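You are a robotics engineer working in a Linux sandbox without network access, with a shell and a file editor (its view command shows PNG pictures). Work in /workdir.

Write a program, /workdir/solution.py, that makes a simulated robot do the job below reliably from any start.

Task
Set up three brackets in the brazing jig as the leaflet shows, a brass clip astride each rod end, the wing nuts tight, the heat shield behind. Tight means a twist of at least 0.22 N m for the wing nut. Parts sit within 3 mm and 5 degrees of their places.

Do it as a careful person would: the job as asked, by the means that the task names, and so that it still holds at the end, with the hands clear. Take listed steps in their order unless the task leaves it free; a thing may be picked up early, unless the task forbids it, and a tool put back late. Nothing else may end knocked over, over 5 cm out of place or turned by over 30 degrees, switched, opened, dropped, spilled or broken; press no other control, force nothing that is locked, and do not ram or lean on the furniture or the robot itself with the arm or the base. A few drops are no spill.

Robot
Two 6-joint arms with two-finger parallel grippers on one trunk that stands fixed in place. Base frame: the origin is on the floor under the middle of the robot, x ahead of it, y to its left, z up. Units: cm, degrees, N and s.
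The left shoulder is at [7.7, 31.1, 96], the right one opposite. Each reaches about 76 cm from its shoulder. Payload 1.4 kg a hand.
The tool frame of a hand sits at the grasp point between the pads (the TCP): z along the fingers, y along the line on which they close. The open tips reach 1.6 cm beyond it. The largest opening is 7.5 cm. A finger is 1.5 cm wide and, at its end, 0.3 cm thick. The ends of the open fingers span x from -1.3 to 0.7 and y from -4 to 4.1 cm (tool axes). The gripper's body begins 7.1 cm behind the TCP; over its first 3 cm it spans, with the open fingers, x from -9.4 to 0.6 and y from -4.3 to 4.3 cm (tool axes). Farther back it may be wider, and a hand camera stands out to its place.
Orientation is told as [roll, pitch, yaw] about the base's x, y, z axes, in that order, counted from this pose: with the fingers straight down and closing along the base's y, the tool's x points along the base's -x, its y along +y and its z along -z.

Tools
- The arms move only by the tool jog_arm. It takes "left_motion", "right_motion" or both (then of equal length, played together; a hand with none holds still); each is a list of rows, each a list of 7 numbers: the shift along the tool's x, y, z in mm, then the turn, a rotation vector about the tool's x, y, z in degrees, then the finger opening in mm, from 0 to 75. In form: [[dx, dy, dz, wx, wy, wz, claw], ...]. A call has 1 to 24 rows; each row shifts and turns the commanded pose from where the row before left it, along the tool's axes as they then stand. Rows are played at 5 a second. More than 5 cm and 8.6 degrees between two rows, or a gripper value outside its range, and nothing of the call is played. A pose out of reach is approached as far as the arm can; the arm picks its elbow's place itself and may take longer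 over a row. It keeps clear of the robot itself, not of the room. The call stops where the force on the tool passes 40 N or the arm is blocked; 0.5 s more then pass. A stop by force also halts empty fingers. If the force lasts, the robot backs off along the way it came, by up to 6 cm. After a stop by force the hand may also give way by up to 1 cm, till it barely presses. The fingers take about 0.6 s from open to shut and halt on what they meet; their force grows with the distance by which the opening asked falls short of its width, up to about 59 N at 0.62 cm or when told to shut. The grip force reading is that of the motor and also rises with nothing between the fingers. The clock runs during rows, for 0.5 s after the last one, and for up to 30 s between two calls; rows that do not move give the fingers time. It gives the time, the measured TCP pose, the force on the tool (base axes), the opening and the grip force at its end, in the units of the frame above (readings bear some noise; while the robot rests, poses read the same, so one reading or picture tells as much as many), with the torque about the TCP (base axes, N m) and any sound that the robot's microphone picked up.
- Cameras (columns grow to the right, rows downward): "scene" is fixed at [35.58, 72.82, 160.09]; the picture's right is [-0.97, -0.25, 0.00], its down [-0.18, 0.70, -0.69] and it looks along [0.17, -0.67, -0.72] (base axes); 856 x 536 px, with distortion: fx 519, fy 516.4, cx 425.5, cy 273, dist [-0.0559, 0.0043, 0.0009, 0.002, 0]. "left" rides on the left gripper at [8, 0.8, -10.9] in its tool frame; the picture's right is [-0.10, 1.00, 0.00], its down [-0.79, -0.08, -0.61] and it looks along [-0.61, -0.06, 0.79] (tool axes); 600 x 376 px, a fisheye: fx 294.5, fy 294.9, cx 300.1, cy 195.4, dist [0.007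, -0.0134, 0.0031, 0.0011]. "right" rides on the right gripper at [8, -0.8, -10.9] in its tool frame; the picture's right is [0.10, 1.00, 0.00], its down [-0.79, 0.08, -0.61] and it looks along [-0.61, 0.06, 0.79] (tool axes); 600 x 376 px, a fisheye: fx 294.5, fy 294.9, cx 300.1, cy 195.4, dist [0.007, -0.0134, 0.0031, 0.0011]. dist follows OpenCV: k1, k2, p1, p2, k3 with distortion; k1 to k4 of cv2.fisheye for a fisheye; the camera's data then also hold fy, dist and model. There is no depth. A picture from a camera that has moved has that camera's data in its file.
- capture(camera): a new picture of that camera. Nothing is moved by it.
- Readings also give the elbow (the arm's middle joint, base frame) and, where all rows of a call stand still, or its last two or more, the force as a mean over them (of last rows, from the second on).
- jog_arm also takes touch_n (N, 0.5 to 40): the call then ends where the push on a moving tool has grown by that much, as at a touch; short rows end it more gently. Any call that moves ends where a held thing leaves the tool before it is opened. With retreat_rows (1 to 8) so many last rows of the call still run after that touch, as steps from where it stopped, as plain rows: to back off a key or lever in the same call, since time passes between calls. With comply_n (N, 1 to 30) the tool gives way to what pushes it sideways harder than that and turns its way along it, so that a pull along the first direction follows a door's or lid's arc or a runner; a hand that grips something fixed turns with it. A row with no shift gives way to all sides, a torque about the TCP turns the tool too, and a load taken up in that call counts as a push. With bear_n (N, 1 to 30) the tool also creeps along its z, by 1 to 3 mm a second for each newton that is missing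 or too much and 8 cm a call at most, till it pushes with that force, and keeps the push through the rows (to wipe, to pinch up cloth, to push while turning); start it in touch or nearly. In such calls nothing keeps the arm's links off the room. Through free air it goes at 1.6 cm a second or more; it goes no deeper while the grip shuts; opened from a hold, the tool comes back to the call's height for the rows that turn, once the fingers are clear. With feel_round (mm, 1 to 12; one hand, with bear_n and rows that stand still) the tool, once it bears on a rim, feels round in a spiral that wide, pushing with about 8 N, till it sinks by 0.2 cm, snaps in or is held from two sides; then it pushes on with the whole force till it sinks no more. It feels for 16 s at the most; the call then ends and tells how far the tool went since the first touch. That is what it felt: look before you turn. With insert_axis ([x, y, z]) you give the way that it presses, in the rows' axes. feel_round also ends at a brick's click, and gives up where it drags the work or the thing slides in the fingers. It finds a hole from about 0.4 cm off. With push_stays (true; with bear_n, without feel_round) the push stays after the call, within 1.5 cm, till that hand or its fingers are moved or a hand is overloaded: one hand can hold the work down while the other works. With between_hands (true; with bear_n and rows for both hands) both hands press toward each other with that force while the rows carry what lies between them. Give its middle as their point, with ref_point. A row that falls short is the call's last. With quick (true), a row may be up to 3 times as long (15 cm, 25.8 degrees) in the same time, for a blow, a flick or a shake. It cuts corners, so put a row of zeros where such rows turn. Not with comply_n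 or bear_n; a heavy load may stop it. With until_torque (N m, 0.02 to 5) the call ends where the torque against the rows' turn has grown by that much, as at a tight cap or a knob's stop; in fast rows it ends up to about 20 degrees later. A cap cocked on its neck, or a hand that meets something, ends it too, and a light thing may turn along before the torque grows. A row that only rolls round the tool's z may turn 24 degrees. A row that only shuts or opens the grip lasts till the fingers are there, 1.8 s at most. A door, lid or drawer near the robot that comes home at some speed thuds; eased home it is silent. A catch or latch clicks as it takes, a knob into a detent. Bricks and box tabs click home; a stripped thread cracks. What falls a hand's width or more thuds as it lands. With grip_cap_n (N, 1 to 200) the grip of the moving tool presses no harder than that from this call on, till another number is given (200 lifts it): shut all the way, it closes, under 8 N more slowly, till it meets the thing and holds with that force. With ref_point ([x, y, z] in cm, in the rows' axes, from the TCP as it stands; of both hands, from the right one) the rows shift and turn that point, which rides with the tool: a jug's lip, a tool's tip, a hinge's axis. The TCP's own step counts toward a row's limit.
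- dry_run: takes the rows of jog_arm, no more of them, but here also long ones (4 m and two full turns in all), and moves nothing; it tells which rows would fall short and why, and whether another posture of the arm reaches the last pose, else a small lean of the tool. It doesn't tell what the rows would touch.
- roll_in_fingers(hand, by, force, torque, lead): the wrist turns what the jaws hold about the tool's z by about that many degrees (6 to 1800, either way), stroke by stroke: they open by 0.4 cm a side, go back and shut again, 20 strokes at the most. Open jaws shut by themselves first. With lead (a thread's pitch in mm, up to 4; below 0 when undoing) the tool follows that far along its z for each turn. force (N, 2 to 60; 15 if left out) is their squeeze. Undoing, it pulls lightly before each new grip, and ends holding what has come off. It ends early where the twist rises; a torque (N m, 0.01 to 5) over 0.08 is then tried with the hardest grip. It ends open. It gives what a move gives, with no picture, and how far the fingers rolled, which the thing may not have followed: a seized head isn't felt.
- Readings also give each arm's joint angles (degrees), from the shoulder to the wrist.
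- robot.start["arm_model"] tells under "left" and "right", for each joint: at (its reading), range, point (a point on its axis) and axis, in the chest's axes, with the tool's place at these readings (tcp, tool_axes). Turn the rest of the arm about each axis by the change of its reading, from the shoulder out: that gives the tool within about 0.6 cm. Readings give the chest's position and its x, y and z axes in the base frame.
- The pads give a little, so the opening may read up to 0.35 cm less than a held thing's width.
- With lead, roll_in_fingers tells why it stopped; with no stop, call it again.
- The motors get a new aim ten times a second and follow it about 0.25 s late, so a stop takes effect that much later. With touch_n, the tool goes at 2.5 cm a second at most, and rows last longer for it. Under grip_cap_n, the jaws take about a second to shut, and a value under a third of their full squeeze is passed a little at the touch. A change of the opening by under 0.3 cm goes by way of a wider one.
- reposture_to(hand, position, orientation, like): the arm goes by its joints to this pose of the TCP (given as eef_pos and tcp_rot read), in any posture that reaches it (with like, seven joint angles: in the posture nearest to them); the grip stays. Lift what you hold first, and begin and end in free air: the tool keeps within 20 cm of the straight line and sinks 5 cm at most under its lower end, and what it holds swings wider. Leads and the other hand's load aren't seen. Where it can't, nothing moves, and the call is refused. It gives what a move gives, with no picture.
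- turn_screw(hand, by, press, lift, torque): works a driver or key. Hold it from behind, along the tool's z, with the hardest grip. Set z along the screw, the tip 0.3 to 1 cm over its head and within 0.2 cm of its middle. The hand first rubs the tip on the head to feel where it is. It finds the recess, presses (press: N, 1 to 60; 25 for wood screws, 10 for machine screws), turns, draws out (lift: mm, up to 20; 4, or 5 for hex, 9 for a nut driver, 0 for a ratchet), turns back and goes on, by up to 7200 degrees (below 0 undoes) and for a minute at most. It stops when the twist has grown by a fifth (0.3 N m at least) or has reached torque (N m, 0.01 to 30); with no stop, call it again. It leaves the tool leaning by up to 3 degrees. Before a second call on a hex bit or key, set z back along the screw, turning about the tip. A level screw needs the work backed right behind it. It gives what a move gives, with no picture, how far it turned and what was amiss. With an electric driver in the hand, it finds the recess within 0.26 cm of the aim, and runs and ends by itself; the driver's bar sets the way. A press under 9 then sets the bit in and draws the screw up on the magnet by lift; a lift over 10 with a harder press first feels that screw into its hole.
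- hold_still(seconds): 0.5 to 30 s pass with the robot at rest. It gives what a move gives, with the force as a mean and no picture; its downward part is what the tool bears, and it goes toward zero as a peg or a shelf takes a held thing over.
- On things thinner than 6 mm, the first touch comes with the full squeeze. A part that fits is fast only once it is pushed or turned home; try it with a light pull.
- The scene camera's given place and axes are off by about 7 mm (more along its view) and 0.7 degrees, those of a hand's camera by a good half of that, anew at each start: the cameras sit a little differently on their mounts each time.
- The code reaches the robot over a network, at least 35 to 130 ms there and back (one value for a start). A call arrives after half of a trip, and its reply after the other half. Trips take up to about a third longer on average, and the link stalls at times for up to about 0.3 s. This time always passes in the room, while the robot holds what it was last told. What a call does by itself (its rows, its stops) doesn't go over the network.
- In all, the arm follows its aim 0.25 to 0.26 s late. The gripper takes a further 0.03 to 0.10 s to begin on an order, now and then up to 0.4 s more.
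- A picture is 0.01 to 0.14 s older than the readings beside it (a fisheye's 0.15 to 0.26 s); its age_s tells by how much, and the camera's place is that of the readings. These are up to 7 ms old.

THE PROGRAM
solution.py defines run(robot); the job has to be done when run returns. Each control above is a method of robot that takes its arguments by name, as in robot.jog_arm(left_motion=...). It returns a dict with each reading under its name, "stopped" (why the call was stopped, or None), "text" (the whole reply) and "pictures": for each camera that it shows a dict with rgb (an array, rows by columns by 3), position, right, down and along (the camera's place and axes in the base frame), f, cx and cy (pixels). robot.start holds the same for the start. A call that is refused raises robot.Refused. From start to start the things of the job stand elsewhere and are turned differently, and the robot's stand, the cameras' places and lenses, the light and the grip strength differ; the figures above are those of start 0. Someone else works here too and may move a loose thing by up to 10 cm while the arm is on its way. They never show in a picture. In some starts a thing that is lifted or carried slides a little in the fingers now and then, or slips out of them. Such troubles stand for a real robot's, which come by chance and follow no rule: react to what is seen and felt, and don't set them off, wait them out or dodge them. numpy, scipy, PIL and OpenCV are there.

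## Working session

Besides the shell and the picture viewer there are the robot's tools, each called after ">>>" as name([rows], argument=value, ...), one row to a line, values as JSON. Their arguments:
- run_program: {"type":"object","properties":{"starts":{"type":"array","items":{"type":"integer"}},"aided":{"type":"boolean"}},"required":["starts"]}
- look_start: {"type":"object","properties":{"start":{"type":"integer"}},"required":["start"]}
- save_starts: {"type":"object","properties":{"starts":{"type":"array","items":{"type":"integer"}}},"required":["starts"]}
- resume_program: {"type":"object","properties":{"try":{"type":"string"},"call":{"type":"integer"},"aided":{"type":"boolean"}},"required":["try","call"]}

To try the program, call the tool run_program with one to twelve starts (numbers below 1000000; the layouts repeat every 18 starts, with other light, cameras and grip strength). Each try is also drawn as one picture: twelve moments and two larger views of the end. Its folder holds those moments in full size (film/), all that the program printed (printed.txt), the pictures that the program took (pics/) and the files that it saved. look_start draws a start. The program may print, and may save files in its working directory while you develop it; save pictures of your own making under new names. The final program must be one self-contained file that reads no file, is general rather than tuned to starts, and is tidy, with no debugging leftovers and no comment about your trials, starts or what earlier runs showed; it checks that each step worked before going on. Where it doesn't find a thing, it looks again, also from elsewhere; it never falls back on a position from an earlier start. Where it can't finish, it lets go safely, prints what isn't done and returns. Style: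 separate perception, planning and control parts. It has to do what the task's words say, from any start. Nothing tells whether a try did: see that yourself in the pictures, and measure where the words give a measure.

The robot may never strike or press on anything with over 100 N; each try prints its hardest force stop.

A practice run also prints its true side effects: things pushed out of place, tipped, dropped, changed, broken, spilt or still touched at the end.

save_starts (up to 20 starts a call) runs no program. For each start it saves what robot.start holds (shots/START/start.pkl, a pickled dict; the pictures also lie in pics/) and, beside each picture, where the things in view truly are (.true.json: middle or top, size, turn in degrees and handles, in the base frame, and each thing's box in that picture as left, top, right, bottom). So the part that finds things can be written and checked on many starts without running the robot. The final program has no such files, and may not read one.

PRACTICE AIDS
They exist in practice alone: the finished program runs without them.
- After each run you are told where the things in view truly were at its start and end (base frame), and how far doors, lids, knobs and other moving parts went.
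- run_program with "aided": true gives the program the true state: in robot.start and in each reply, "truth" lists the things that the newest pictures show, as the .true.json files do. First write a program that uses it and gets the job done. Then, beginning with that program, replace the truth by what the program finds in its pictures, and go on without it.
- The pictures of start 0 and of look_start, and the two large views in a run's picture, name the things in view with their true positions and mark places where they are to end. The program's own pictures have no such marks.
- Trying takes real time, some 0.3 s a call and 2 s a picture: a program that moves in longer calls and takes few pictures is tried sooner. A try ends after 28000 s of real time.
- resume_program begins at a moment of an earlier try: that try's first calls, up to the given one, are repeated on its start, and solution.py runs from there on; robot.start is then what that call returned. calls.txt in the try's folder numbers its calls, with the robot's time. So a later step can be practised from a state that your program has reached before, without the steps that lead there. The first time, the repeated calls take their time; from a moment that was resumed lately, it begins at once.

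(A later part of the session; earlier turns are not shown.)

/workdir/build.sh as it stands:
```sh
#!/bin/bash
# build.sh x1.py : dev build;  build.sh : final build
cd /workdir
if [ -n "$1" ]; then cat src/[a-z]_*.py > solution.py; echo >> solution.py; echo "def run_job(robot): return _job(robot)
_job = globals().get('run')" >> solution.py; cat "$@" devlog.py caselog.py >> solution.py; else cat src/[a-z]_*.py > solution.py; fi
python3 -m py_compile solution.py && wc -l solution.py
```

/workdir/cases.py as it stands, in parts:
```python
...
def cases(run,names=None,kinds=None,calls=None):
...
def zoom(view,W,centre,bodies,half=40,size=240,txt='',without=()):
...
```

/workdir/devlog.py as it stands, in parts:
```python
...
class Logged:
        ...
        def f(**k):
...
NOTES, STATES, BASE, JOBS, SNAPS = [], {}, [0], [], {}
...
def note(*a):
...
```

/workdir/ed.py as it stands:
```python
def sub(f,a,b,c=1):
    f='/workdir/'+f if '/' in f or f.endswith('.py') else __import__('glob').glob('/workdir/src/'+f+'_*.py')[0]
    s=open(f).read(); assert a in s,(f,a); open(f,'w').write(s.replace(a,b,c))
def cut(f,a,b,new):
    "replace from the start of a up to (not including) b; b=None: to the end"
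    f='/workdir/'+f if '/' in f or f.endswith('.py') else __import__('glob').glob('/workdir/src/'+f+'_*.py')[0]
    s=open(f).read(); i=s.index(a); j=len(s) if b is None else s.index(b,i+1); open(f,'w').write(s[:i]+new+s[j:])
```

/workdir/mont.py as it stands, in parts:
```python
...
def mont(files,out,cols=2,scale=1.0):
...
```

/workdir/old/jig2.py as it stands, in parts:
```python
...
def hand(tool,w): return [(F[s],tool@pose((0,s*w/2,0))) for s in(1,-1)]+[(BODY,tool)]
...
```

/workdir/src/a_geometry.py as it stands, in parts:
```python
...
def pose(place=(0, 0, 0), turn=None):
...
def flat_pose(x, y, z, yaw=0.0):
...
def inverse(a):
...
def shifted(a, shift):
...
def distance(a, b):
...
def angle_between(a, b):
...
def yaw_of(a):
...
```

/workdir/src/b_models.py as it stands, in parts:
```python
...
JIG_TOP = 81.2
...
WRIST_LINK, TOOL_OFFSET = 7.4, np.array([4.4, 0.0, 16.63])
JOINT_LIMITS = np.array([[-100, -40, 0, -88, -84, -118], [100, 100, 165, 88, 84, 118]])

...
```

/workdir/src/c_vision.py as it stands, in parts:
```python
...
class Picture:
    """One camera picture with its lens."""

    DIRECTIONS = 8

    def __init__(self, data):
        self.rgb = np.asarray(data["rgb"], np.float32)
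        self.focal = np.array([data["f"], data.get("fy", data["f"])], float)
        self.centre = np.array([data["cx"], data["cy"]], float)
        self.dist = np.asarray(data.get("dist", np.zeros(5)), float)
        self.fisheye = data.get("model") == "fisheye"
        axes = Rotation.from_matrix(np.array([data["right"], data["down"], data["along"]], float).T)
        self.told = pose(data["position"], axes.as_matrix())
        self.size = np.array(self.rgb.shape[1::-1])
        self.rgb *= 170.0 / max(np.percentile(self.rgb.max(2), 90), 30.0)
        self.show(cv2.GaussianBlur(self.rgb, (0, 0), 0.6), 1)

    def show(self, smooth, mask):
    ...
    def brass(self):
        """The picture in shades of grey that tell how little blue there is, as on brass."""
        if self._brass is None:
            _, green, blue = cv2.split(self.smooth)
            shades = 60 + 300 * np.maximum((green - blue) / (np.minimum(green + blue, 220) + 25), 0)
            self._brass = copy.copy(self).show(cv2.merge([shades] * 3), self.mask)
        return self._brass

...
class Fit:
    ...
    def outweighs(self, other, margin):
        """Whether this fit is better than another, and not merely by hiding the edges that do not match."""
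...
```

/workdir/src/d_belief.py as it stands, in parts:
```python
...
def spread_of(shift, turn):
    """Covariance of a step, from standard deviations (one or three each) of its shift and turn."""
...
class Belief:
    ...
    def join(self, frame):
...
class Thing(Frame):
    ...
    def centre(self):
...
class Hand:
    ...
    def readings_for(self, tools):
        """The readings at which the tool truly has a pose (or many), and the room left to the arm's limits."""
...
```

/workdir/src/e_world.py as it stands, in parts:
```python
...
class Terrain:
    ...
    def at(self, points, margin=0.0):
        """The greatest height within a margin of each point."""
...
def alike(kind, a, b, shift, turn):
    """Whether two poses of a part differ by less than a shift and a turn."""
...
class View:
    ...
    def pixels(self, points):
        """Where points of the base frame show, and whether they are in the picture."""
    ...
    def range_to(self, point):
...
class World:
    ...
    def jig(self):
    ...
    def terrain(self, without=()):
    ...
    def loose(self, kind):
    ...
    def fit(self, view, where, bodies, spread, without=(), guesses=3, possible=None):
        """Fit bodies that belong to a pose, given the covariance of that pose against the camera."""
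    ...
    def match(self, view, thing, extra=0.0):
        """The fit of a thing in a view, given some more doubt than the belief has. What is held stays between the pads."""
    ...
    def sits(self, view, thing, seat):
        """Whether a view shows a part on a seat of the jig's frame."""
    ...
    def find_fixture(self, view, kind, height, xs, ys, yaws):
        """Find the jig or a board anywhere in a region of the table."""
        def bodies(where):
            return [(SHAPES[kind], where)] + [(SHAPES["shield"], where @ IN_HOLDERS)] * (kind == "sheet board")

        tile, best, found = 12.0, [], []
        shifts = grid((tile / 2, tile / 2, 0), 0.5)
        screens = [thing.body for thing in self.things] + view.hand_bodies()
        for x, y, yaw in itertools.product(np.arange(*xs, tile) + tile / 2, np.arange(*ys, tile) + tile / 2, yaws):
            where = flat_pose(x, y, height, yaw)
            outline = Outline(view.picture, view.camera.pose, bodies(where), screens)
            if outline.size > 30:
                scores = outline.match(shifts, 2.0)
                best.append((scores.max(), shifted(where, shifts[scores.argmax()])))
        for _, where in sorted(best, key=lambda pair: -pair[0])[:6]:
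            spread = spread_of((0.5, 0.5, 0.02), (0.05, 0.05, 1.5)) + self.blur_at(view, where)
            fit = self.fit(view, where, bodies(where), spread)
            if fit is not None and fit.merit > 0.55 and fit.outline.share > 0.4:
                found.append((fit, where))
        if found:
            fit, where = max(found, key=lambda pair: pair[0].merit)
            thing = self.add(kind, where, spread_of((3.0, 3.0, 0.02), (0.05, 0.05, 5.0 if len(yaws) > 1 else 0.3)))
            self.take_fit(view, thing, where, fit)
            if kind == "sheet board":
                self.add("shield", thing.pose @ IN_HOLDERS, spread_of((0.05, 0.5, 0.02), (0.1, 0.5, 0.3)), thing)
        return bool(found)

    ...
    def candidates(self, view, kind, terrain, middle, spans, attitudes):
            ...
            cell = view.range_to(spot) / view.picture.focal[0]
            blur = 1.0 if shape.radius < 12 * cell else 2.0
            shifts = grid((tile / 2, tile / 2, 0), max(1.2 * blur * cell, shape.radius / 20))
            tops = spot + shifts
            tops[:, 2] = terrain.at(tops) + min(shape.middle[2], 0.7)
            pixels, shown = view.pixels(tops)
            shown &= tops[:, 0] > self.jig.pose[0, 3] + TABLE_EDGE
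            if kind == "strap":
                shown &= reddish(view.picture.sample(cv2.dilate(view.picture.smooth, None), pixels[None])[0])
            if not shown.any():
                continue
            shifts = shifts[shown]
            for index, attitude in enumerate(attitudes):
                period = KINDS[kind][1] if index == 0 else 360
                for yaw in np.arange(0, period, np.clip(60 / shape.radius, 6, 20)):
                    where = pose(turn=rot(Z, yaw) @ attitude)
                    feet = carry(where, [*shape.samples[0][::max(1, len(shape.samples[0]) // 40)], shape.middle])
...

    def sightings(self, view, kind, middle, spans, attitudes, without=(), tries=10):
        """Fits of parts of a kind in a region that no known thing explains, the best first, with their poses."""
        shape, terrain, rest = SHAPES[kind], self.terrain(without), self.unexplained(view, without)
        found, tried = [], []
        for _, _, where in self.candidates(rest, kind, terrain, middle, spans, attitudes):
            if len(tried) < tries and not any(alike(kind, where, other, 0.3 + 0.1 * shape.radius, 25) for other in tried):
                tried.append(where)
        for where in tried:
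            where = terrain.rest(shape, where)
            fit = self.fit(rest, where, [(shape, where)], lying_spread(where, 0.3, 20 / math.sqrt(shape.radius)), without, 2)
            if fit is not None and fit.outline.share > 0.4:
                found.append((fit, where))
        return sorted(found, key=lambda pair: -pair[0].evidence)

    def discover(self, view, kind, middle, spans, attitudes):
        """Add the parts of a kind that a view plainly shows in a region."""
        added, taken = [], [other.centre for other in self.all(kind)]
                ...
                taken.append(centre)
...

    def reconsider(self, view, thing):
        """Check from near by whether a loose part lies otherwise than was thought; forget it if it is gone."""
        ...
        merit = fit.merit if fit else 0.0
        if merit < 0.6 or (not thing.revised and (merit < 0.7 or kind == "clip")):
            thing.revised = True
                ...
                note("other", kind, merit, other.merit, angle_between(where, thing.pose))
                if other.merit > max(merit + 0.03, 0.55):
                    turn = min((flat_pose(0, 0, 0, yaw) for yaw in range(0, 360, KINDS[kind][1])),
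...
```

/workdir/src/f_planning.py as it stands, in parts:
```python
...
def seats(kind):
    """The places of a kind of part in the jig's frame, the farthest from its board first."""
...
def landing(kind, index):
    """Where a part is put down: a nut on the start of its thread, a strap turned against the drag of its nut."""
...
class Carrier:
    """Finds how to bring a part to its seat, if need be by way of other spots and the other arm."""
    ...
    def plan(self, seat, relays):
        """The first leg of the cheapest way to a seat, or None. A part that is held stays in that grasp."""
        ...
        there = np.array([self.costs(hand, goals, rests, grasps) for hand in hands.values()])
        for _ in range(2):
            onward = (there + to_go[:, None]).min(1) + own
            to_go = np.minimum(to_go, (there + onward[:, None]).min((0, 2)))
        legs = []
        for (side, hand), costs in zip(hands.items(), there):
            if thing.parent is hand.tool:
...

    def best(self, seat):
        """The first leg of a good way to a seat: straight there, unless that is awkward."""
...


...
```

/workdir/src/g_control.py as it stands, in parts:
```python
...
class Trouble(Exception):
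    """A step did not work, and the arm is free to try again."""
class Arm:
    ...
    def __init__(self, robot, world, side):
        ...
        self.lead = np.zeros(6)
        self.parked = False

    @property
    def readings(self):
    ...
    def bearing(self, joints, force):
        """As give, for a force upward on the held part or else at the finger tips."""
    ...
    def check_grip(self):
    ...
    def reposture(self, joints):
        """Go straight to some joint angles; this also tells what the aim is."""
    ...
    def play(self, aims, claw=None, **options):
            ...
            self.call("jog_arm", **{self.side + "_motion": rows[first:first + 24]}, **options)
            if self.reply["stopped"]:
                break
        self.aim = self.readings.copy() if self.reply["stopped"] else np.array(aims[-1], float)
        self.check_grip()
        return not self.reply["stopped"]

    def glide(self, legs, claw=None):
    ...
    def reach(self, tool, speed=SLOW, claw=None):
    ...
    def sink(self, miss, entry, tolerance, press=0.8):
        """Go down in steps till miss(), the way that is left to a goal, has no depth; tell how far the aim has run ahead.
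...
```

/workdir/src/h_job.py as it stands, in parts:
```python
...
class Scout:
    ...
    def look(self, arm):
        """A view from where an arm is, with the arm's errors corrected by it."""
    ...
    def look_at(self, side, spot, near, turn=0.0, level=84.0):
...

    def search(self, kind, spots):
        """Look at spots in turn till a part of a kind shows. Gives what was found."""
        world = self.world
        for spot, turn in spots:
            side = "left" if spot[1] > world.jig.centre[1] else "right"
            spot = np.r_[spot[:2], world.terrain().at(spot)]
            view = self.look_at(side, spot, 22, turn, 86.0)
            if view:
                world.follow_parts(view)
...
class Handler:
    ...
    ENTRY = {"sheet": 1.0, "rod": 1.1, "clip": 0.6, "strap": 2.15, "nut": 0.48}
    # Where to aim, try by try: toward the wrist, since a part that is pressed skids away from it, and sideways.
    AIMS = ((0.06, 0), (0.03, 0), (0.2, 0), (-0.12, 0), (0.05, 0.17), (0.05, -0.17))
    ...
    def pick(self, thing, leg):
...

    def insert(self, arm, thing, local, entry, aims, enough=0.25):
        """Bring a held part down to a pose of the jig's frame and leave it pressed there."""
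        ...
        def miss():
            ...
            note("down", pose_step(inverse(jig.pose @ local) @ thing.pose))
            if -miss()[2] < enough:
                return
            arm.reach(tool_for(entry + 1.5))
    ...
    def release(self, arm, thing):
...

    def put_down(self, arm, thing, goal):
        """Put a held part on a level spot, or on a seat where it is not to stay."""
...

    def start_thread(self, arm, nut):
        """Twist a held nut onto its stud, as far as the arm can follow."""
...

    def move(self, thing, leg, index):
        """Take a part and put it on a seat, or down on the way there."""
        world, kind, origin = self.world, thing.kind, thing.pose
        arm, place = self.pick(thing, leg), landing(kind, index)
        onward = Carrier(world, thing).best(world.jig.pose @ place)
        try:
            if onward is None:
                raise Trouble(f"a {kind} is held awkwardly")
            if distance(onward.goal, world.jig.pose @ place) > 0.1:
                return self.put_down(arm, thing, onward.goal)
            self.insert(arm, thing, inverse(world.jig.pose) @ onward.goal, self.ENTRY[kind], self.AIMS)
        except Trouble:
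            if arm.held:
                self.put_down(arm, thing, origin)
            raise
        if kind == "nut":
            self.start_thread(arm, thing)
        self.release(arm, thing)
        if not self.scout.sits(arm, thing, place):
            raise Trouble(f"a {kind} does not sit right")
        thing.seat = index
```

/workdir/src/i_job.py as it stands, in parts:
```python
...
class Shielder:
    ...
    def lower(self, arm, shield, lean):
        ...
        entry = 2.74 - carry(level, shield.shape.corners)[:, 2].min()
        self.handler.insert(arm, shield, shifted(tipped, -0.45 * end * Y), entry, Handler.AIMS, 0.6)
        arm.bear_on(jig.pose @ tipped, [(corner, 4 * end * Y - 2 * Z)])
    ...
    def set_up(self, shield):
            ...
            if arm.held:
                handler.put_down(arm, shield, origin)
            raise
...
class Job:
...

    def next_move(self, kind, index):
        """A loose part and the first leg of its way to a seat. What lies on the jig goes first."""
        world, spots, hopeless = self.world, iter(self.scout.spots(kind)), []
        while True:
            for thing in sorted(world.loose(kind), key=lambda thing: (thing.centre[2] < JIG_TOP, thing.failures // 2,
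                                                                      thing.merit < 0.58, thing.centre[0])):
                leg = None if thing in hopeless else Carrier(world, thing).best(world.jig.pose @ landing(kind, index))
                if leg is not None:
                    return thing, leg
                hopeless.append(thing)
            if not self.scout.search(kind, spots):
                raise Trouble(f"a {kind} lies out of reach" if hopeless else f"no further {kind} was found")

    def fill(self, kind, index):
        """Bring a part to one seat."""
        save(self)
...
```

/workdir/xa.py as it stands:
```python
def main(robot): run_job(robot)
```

```bash
cd /workdir && cat > s.py <<'E'
from cases import *
import collections
def variant(p,k):
    s=p.smooth;m=s.mean(2,keepdims=True)
    if k==0: return p
    q=copy.copy(p).show(m+k*cv2.GaussianBlur(s-m,(0,0),.5),1);q._brass=p.brass;return q
R=collections.defaultdict(list);rng=np.random.default_rng(0)
for run in sys.argv[1:]:
    for j,(i,n,W,view,args) in enumerate(cases(run,['follow_parts','reconsider','sits','follow_widely'])):
        ts=[args[0]] if args else [t for t in W.loose('rod')+W.loose('nut') if view.range_to(t.centre)<35 and i<45]+[W.jig]*(j%4==0)
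        p0=view.picture
        for t in ts:
            if t.kind=='clip': continue
            row=[]
            for k in(0,2,3):
                view.picture=variant(p0,k);f=W.match(view,t,spread_of(.05,.7))
                w=t.pose@flat_pose(.9,.8,0,14);g=W.fit(view,w,[(t.shape,w)],spread_of(.1,1),[t],0)
                row+=[f.merit if f else np.nan,g.merit if g else np.nan]
            R[t.kind,n].append(row)
for k in sorted(R): print(k,len(R[k]),np.nanmedian(R[k],0).reshape(3,2).T.round(2).tolist())
E
python3 s.py 029_start101 > /tmp/a.txt 2>&1 & python3 s.py 029_start120 ; wait; cat /tmp/a.txt
```

```text
('jig', 'follow_parts') 11 [[0.85, 0.85, 0.85], [0.22, 0.21, 0.21]]
('nut', 'follow_widely') 8 [[0.71, 0.75, 0.78], [0.35, 0.35, 0.36]]
('nut', 'reconsider') 4 [[0.77, 0.8, 0.81], [0.29, 0.27, 0.26]]
('nut', 'sits') 2 [[0.71, 0.71, 0.71], [0.18, 0.18, 0.19]]
('rod', 'follow_parts') 3 [[0.73, 0.77, 0.8], [0.38, 0.35, 0.34]]
('rod', 'follow_widely') 12 [[0.82, 0.82, 0.82], [0.29, 0.29, 0.29]]
('rod', 'reconsider') 7 [[0.85, 0.9, 0.92], [0.3, 0.3, 0.26]]
('rod', 'sits') 7 [[0.67, 0.68, 0.68], [0.33, 0.32, 0.31]]
('sheet', 'follow_widely') 12 [[0.86, 0.9, 0.91], [0.2, 0.2, 0.2]]
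('sheet', 'reconsider') 6 [[0.93, 0.94, 0.94], [0.18, 0.17, 0.18]]
('sheet', 'sits') 6 [[0.91, 0.95, 0.96], [0.19, 0.19, 0.19]]
('shield', 'follow_widely') 2 [[0.92, 0.92, 0.92], [0.2, 0.2, 0.2]]
('shield', 'reconsider') 2 [[0.79, 0.81, 0.83], [0.23, 0.22, 0.23]]
('shield', 'sits') 2 [[0.71, 0.71, 0.73], [0.31, 0.3, 0.3]]
('strap', 'follow_widely') 11 [[0.88, 0.89, 0.89], [0.65, 0.66, 0.67]]
('strap', 'reconsider') 4 [[0.89, 0.9, 0.92], [0.28, 0.27, 0.28]]
('strap', 'sits') 5 [[0.84, 0.85, 0.88], [0.2, 0.2, 0.2]]
('jig', 'follow_parts') 11 [[0.79, 0.81, 0.8], [0.2, 0.19, 0.19]]
('nut', 'follow_widely') 4 [[0.73, 0.75, 0.77], [0.36, 0.35, 0.36]]
('nut', 'reconsider') 2 [[0.8, 0.85, 0.87], [0.29, 0.29, 0.29]]
('nut', 'sits') 1 [[0.77, 0.77, 0.76], [0.27, 0.26, 0.27]]
('rod', 'follow_parts') 3 [[0.74, 0.76, 0.78], [0.32, 0.29, 0.27]]
('rod', 'follow_widely') 8 [[0.76, 0.76, 0.77], [0.34, 0.33, 0.32]]
('rod', 'reconsider') 4 [[0.77, 0.8, 0.82], [0.31, 0.28, 0.27]]
('rod', 'sits') 5 [[0.61, 0.61, 0.63], [0.33, 0.32, 0.33]]
('sheet', 'follow_widely') 16 [[0.84, 0.86, 0.87], [0.21, 0.21, 0.2]]
('sheet', 'reconsider') 8 [[0.91, 0.92, 0.91], [0.18, 0.18, 0.17]]
('sheet', 'sits') 9 [[0.85, 0.9, 0.91], [0.23, 0.24, 0.23]]
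('shield', 'follow_widely') 2 [[0.9, 0.9, 0.9], [0.18, 0.18, 0.18]]
('shield', 'reconsider') 2 [[0.76, 0.79, 0.82], [0.21, 0.21, 0.2]]
('shield', 'sits') 2 [[0.69, 0.72, 0.74], [0.27, 0.27, 0.27]]
('strap', 'follow_widely') 4 [[0.85, 0.87, 0.89], [0.28, 0.27, 0.27]]
('strap', 'reconsider') 2 [[0.85, 0.86, 0.87], [0.26, 0.25, 0.25]]
('strap', 'sits') 2 [[0.85, 0.88, 0.89], [0.22, 0.21, 0.21]]
```

```bash
cd /workdir && cat > e.py <<'E'
from ed import *
sub('c','''        self.show(cv2.GaussianBlur(self.rgb, (0, 0), 0.6), 1)
''','''        self.colours = cv2.GaussianBlur(self.rgb, (0, 0), 0.6)
        grey = self.colours.mean(2, keepdims=True)
        self.show(grey + self.SATURATION * cv2.GaussianBlur(self.colours - grey, (0, 0), 0.5), 1)
''')
sub('c','''    DIRECTIONS = 8
''','''    DIRECTIONS = 8
    SATURATION = 3.0
''')
sub('c','cv2.split(self.smooth)','cv2.split(self.colours)')
sub('e','cv2.dilate(view.picture.smooth, None)','cv2.dilate(view.picture.colours, None)')
sub('e','attitudes, without=(), tries=10):','attitudes, without=()):')
sub('e','''            if len(tried) < tries and not any(alike(kind, where, other, 0.3 + 0.1 * shape.radius, 25) for other in tried):
                tried.append(where)
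''','''            rivals = [other for other in tried if alike(kind, where, other, shape.radius, 181)]
            if len(rivals) < (4 if max(spans) > 1 else 7) and not any(alike(kind, where, other, 0.4 * shape.radius, 30) for other in rivals):
                tried.append(where)
            if len(tried) == 16:
                break
''')
sub('e','''                if other.merit > max(merit + 0.03, 0.55):''','''                if other.merit > 0.58 and (fit is None or other.outweighs(fit, 0.03)):''')
sub('e','''(merit < 0.7 or kind == "clip")''','''(merit < 0.75 or kind == "clip")''')
sub('b','[[-100, -40, 0, -88, -84, -118]','[[-100, -40, 14, -88, -84, -118]')
sub('g','''        self.parked = False
        tools, longest''','''        self.parked = False
        aims = np.clip(aims, JOINT_LIMITS[0] + 1, JOINT_LIMITS[1] - 1)
        tools, longest''')
sub('g','''            if self.reply["stopped"]:
                break
        self.aim = self.readings.copy() if self.reply["stopped"] else np.array(aims[-1], float)
        self.check_grip()
        return not self.reply["stopped"]
''','''            played = not self.reply["stopped"] and "short by" not in self.reply["text"]
            if not played:
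                break
        self.aim = aims[-1] if played else self.readings.copy()
        self.check_grip()
        return played
''')
sub('g','''        for _ in range(2):
            first, last = route''','''        for _ in range(2):
            if np.abs(self.aim - self.readings).max() > 3.0:
                note("resync", self.aim - self.readings)
                self.reposture(self.readings + self.bearing(self.readings, 0.5))
            first, last = route''')
sub('h','def insert(self, arm, thing, local, entry, aims, enough=0.25):','def insert(self, arm, thing, local, entry, aims):')
sub('h','''            if -miss()[2] < enough:
''','''            if -miss()[2] < self.ENOUGH.get(thing.kind, 0.25) and angle_between(thing.pose, jig.pose @ local) < 7:
''')
sub('h','''    # Where to aim''','''    # From how far above its place it finds its own way.
    ENOUGH = {"sheet": 0.55, "shield": 0.6}
    # Where to aim''')
sub('i','Handler.AIMS, 0.6)','Handler.AIMS)')
cut('h','    def put_down','    def start_thread','''    def bring(self, arm, thing, goal):
        """Bring a held part down on a level spot, or onto a seat where it is not to stay."""
        local = inverse(self.world.jig.pose) @ goal
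        if any(distance(local, seat) < 0.3 for seat in seats(thing.kind)):
            self.insert(arm, thing, local, self.ENTRY.get(thing.kind, 2.8), self.AIMS)
        else:
            self.insert(arm, thing, local, 2.0 if thing.kind == "shield" else 0.1, self.AIMS[:1])

    def put_back(self, arm, thing, origin):
        """Let go of a held part at the place that it came from, or as near to that as it will go."""
        try:
            self.bring(arm, thing, origin)
        except Trouble:
            if not arm.held:
                raise
            arm.reach(shifted(arm.tool, (origin - thing.pose)[:3, 3] + 1.5 * Z))
            arm.sink(lambda: (origin - thing.pose)[:3, 3], 1.0, 1.0, 0.4)
        self.release(arm, thing)
        self.world.reconsider(self.scout.look(arm), thing)

    def onward(self, arm, thing, leg, goal):
        """Where to bring a part that has been taken: as was planned, unless it lies otherwise in the fingers."""
        as_planned = alike(thing.kind, thing.local, inverse(leg.grasp.tool), 0.35, 8)
        as_planned &= angle_between(thing.local, inverse(leg.grasp.tool)) < 90
        if not as_planned or arm.hand.readings_for(leg.goal @ inverse(thing.local))[1] < 1:
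            leg = Carrier(self.world, thing).best(goal)
        if leg is None:
            raise Trouble(f"a {thing.kind} is held awkwardly")
        return leg.goal

''')
cut('h','    def move',None,'''    def move(self, thing, leg, index):
        """Take a part and put it on a seat, or down on the way there."""
        world, kind, origin, place = self.world, thing.kind, thing.pose, landing(thing.kind, index)
        jig_then, arm = world.jig.pose, self.pick(thing, leg)
        try:
            goal = self.onward(arm, thing, leg._replace(goal=world.jig.pose @ inverse(jig_then) @ leg.goal), world.jig.pose @ place)
            final = distance(goal, world.jig.pose @ place) < 0.1
            if final:
                self.insert(arm, thing, inverse(world.jig.pose) @ goal, self.ENTRY[kind], self.AIMS)
            else:
                self.bring(arm, thing, goal)
        except Trouble:
            if arm.held:
                self.put_back(arm, thing, origin)
            raise
        if final and kind == "nut":
            self.start_thread(arm, thing)
        self.release(arm, thing)
        if not final:
            world.reconsider(self.scout.look(arm), thing)
        elif self.scout.sits(arm, thing, place):
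            thing.seat = index
        else:
            raise Trouble(f"a {kind} does not sit right")
''')
sub('i','handler.put_down(arm','handler.put_back(arm')
cut('f','    def best(self, seat)','Sweep =','''    def straight(self, seat):
        """The leg that goes straight to a seat, unless that is awkward."""
        leg = self.plan(seat, False)
        return leg if leg is not None and leg.cost < 2 * self.LEG_COST else None

    def best(self, seat):
        """The first leg of a good way to a seat."""
        return self.straight(seat) or self.plan(seat, True)


def next_leg(world, kind, seat):
    """The loose part that best goes to a seat, with its first leg; None if there is no way for any.

    What lies on the jig goes first, and what is in doubt or has failed goes last.
    """
    def rank(thing):
        return thing.centre[2] < JIG_TOP, thing.failures // 2, thing.merit < 0.58

    for _, group in itertools.groupby(sorted(world.loose(kind), key=rank), rank):
        carriers = [Carrier(world, thing) for thing in group]
        for relays in (False, True):
            legs = [(carrier.thing, carrier.best(seat) if relays else carrier.straight(seat)) for carrier in carriers]
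            legs = [(thing, leg) for thing, leg in legs if leg is not None]
            if legs:
                return min(legs, key=lambda pair: pair[1].cost + pair[0].centre[0] * (0.4 if kind == "sheet" else 0.02))
    return None


''')
cut('i','    def next_move','    def fill','''    def next_move(self, kind, index):
        """A loose part and the first leg of its way to a seat."""
        world, spots, checked = self.world, iter(self.scout.spots(kind)), []
        while True:
            move = next_leg(world, kind, world.jig.pose @ landing(kind, index))
            if move is not None:
                return move
            doubted = [thing for thing in world.loose(kind) if thing not in checked]
            if doubted:
                checked.append(doubted[0])
                self.scout.look_closely(doubted[0])
            elif not self.scout.search(kind, spots):
                raise Trouble(f"a {kind} lies out of reach" if world.loose(kind) else f"no further {kind} was found")

''')
sub('h','''            side = "left" if spot[1] > world.jig.centre[1] else "right"
            spot = np.r_[spot[:2], world.terrain().at(spot)]
            view = self.look_at(side, spot, 22, turn, 86.0)
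''','''            spot = np.r_[spot[:2], world.terrain().at(spot)]
            view = self.look_at(self.side_for(spot), spot, 22, turn, 86.0)
''')
sub('h','''    def search(self''','''    def side_for(self, spot):
        return "left" if spot[1] > self.world.jig.centre[1] else "right"

    def look_closely(self, thing):
        """Check how a loose part lies."""
        view, thing.revised = self.look_at(self.side_for(thing.centre), thing.centre, 15), False
        if view:
            self.world.reconsider(view, thing)

    def search(self''')
E
python3 e.py; ./build.sh xa.py; cat > s.py <<'E'
from cases import *
for run in sys.argv[1:]:
    for i,n,W,view,(kind,mid,spans,att) in cases(run,['discover'],['clip','rod']):
        W.things=[t for t in W.things if t.kind!=kind or i>45]
        if i>700 or (i>45 and i%3): continue
        t0=time.time();S=W.discover(view,kind,mid,spans,att);dt=time.time()-t0
        print(i,kind,'%.0fs'%dt,' '.join('%.2f(%.0f %.0f %.0f;%.0f)'%(t.merit,*t.centre,yaw_of(t.pose)) for t in S).replace('0.','.'),end=' | ')
E
python3 s.py 029_start101  > /tmp/a.txt 2>&1 & python3 s.py 029_start120 ; wait; echo; cat /tmp/a.txt
```

```text
2557 solution.py
16 rod 4s .78(64 -33 76;-3) .70(63 -41 76;0) .67(64 -24 76;0) | 19 rod 3s .69(63 -33 76;-3) .65(63 -24 76;-0) | 22 rod 4s  | 33 clip 3s .83(63 31 75;9) .81(63 26 75;0) | 36 clip 3s .80(56 31 75;3) .80(55 27 75;-6) .83(63 31 75;10) .79(63 26 75;1) | 39 clip 3s .74(48 32 75;-1) .85(48 27 75;-10) .82(55 27 75;-5) .73(56 31 75;3) | 210 rod 5s  | 210 rod 0s  | 213 rod 6s .69(63 -41 76;0) | 213 rod 0s  | 216 rod 4s  | 216 rod 0s  | 219 rod 4s  | 219 rod 0s  | 222 rod 5s  | 225 rod 5s .72(63 -41 76;1) | 375 clip 2s  | 378 clip 3s  | 378 clip 13s  | 381 clip 3s  | 384 clip 3s  | 387 clip 3s  | 390 clip 3s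  | 390 clip 13s  | 429 clip 2s  | 432 clip 2s  | 438 clip 2s  | 456 clip 1s  | 
16 rod 4s .76(65 -32 76;-0) .64(65 -24 76;3) .62(65 -41 76;3) | 19 rod 4s .69(65 -32 76;-0) .64(64 -24 76;3) | 22 rod 4s  | 33 clip 3s .79(60 29 75;9) .74(60 24 75;6) | 36 clip 3s .71(60 29 75;7) .67(60 24 75;-0) | 39 clip 3s .78(45 30 75;1) .73(45 25 75;167) .73(53 30 75;4) .67(53 25 75;176) | 267 rod 5s  | 267 rod 0s  | 270 rod 4s  | 270 rod 0s  | 273 rod 4s  | 273 rod 0s  | 276 rod 4s  | 276 rod 0s  | 279 rod 4s .61(70 -12 80;-98) | 279 rod 0s  | 282 rod 4s  | 282 rod 0s  | 318 rod 6s .64(67 8 83;-85) | 318 rod 0s  | 321 rod 4s  | 321 rod 0s  | 324 rod 5s  | 324 rod 0s  | 
```

```bash
cd /workdir && cat > s.py <<'E'
from cases import *
ims=[];B=[]
for run,call,spots in(('029_start101',36,[(52.7,29.8,75.3),(52.7,25,75.3)]),('030_start3',36,[(46.2,24.6,75.3),(46.3,19.8,75.3)]),('029_start101',327,[None])):
    for i,n,W,view,args in cases(run,['follow_parts','reconsider'],None,[call]):
        for s in spots:
            s=np.array(s) if s else args[0].centre
            px=view.pixels(s)[0].astype(int);print(view.picture.colours[px[1],px[0]].round(),view.picture.colours[px[1],px[0]+18].round(),view.picture.colours.max())
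            ims.append(zoom(view,W,s,[],22,200));r=view.picture.rgb;view.picture.rgb=view.picture.brass.smooth;B.append(zoom(view,W,s,[],22,200));view.picture.rgb=r
mont(ims+B,'v/a.png',5)
E
python3 s.py
```

```text
[196. 196. 157.] [164. 131.  95.] 199.53424
[197. 195. 188.] [173. 140. 100.] 199.53424
[212. 210. 142.] [164. 127.  86.] 217.5894
[214. 215. 165.] [178. 138.  93.] 217.5894
[171. 152. 104.] [126.  98.  70.] 207.41626
```

View /workdir/v/a.png

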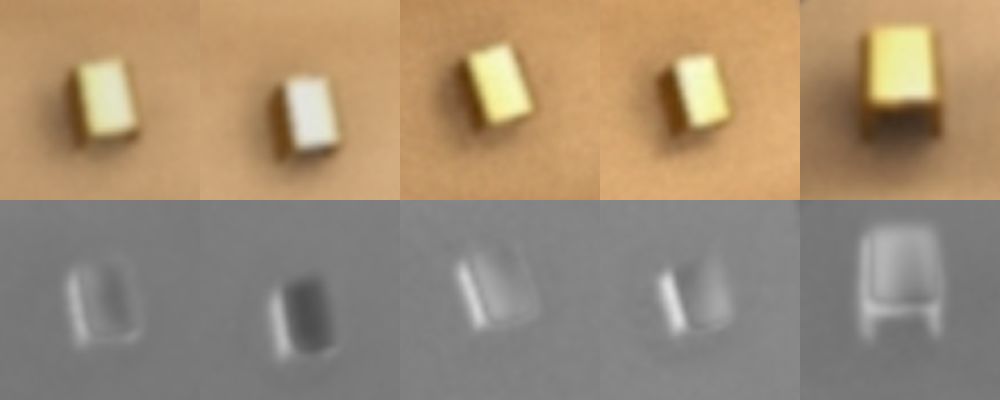

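```bash
cd /workdir && cat > e.py <<'E'
from ed import *
sub('c','''        self.rgb *= 170.0 / max(np.percentile(self.rgb.max(2), 90), 30.0)
''','''        self.gain = 170.0 / max(float(np.percentile(self.rgb.max(2), 90)), 30.0)
        self.rgb *= self.gain
''')
cut('c','        """The picture in shades of grey','            self._brass = copy','''        """The picture in shades of grey that are light where there is little blue, as on brass, or a spot of glare."""
        if self._brass is None:
            _, green, blue = cv2.split(self.colours)
            glare = cv2.morphologyEx(np.clip((green / self.gain - 205) / 40, 0, 1), cv2.MORPH_TOPHAT, np.ones((27, 27)))
            yellow = np.maximum((green - blue) / (np.minimum(green + blue, 220) + 25), 0)
            shades = 60 + 300 * (yellow + glare * np.maximum(0.42 - yellow, 0))
''')
sub('h','''                    if found:
                        return found
        return []
''','''                    for thing in found:
                        if thing.merit < 0.72:
                            self.look_closely(thing)
                    if found and any(thing in world.things for thing in found):
                        return True
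                    if found:
                        break
        return False
''')
sub('h','''Look at spots in turn till a part of a kind shows. Gives what was found.''','''Look at spots in turn till a part of a kind shows.''')
E
python3 e.py; cat > s.py <<'E'
from cases import *
for run in sys.argv[1:]:
    for i,n,W,view,(kind,mid,spans,att) in cases(run,['discover'],['clip']):
        W.things=[t for t in W.things if t.kind!=kind or i>45]
        if i>45: continue
        t0=time.time();S=W.discover(view,kind,mid,spans,att);dt=time.time()-t0
        print(i,kind,'%.0fs'%dt,' '.join('%.2f(%.0f %.0f %.0f;%.0f)'%(t.merit,*t.centre,yaw_of(t.pose)) for t in S).replace('0.','.'),end=' | ')
    M=[]
    for i,n,W,view,args in cases(run,['sits'],['clip']):
        W.sits(view,*args);M.append(NOTES[0][2])
    print(np.array(M))
E
python3 s.py 029_start101  > /tmp/a.txt 2>&1 & python3 s.py 029_start120 030_start3; wait; echo; cat /tmp/a.txt; ./build.sh xa.py
```

```text
33 clip 2s .83(63 31 75;9) .81(63 26 75;0) | 36 clip 2s .79(56 31 75;3) .79(55 27 75;-6) .83(63 31 75;10) .79(63 26 75;1) | 39 clip 2s .81(48 32 75;-1) .84(48 27 75;-9) .82(55 27 75;-6) .73(56 31 75;3) | [0.87 0.75 0.8  0.82 0.87 0.86 0.85 0.9  0.89 0.82 0.77 0.8  0.71 0.9  0.85 0.87 0.71 0.82 0.69 0.85 0.83 0.84 0.7  0.84 0.81 0.68 0.91 0.84 0.71 0.75 0.65 0.89]
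33 clip 2s .72(54 25 75;17) | 36 clip 2s .75(54 25 75;16) .67(46 25 75;10) .70(54 20 75;4) | 39 clip 3s .82(39 24 75;1) .78(39 20 75;172) | []

33 clip 2s .79(60 29 75;9) .72(60 24 75;-0) | 36 clip 2s .71(60 29 75;7) .67(60 24 75;-0) | 39 clip 2s .67(45 30 75;90) .67(45 25 75;-9) .59(52 25 75;3) | [0.79 0.75 0.8  0.84 0.74 0.47 0.76 0.56 0.69 0.91 0.58 0.85 0.69 0.57 0.67 0.59 0.79 0.64 0.91 0.69 0.57 0.69 0.92 0.88 0.62 0.57]
2565 solution.py
```

```bash
cd /workdir; ls; wc -l src/*; cat s.py
```

```text
__pycache__
bak
build.sh
cal.pkl
cams0.pkl
caselog.py
cases.py
ctl.pkl
dev.py
devlog.py
e.py
ed.py
fing.pkl
jig1.pkl
jig3.pkl
jigs.pkl
lib0.py
looks.py
mkstate.py
mont.py
notes.py
old
ov.py
pf.pkl
pf2.pkl
pics
pv.py
replay.py
rp.py
runs
s.py
shots
sim0.py
solution.py
src
start0
t22.py
t30.py
t31.py
v
x9.py
xa.py
   228 src/a_geometry.py
   202 src/b_models.py
   278 src/c_vision.py
   176 src/d_belief.py
   397 src/e_world.py
   402 src/f_planning.py
   234 src/g_control.py
   280 src/h_job.py
   281 src/i_job.py
  2478 total
from cases import *
for run in sys.argv[1:]:
    for i,n,W,view,(kind,mid,spans,att) in cases(run,['discover'],['clip']):
        W.things=[t for t in W.things if t.kind!=kind or i>45]
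        if i>45: continue
        t0=time.time();S=W.discover(view,kind,mid,spans,att);dt=time.time()-t0
        print(i,kind,'%.0fs'%dt,' '.join('%.2f(%.0f %.0f %.0f;%.0f)'%(t.merit,*t.centre,yaw_of(t.pose)) for t in S).replace('0.','.'),end=' | ')
    M=[]
    for i,n,W,view,args in cases(run,['sits'],['clip']):
        W.sits(view,*args);M.append(NOTES[0][2])
    print(np.array(M))
```

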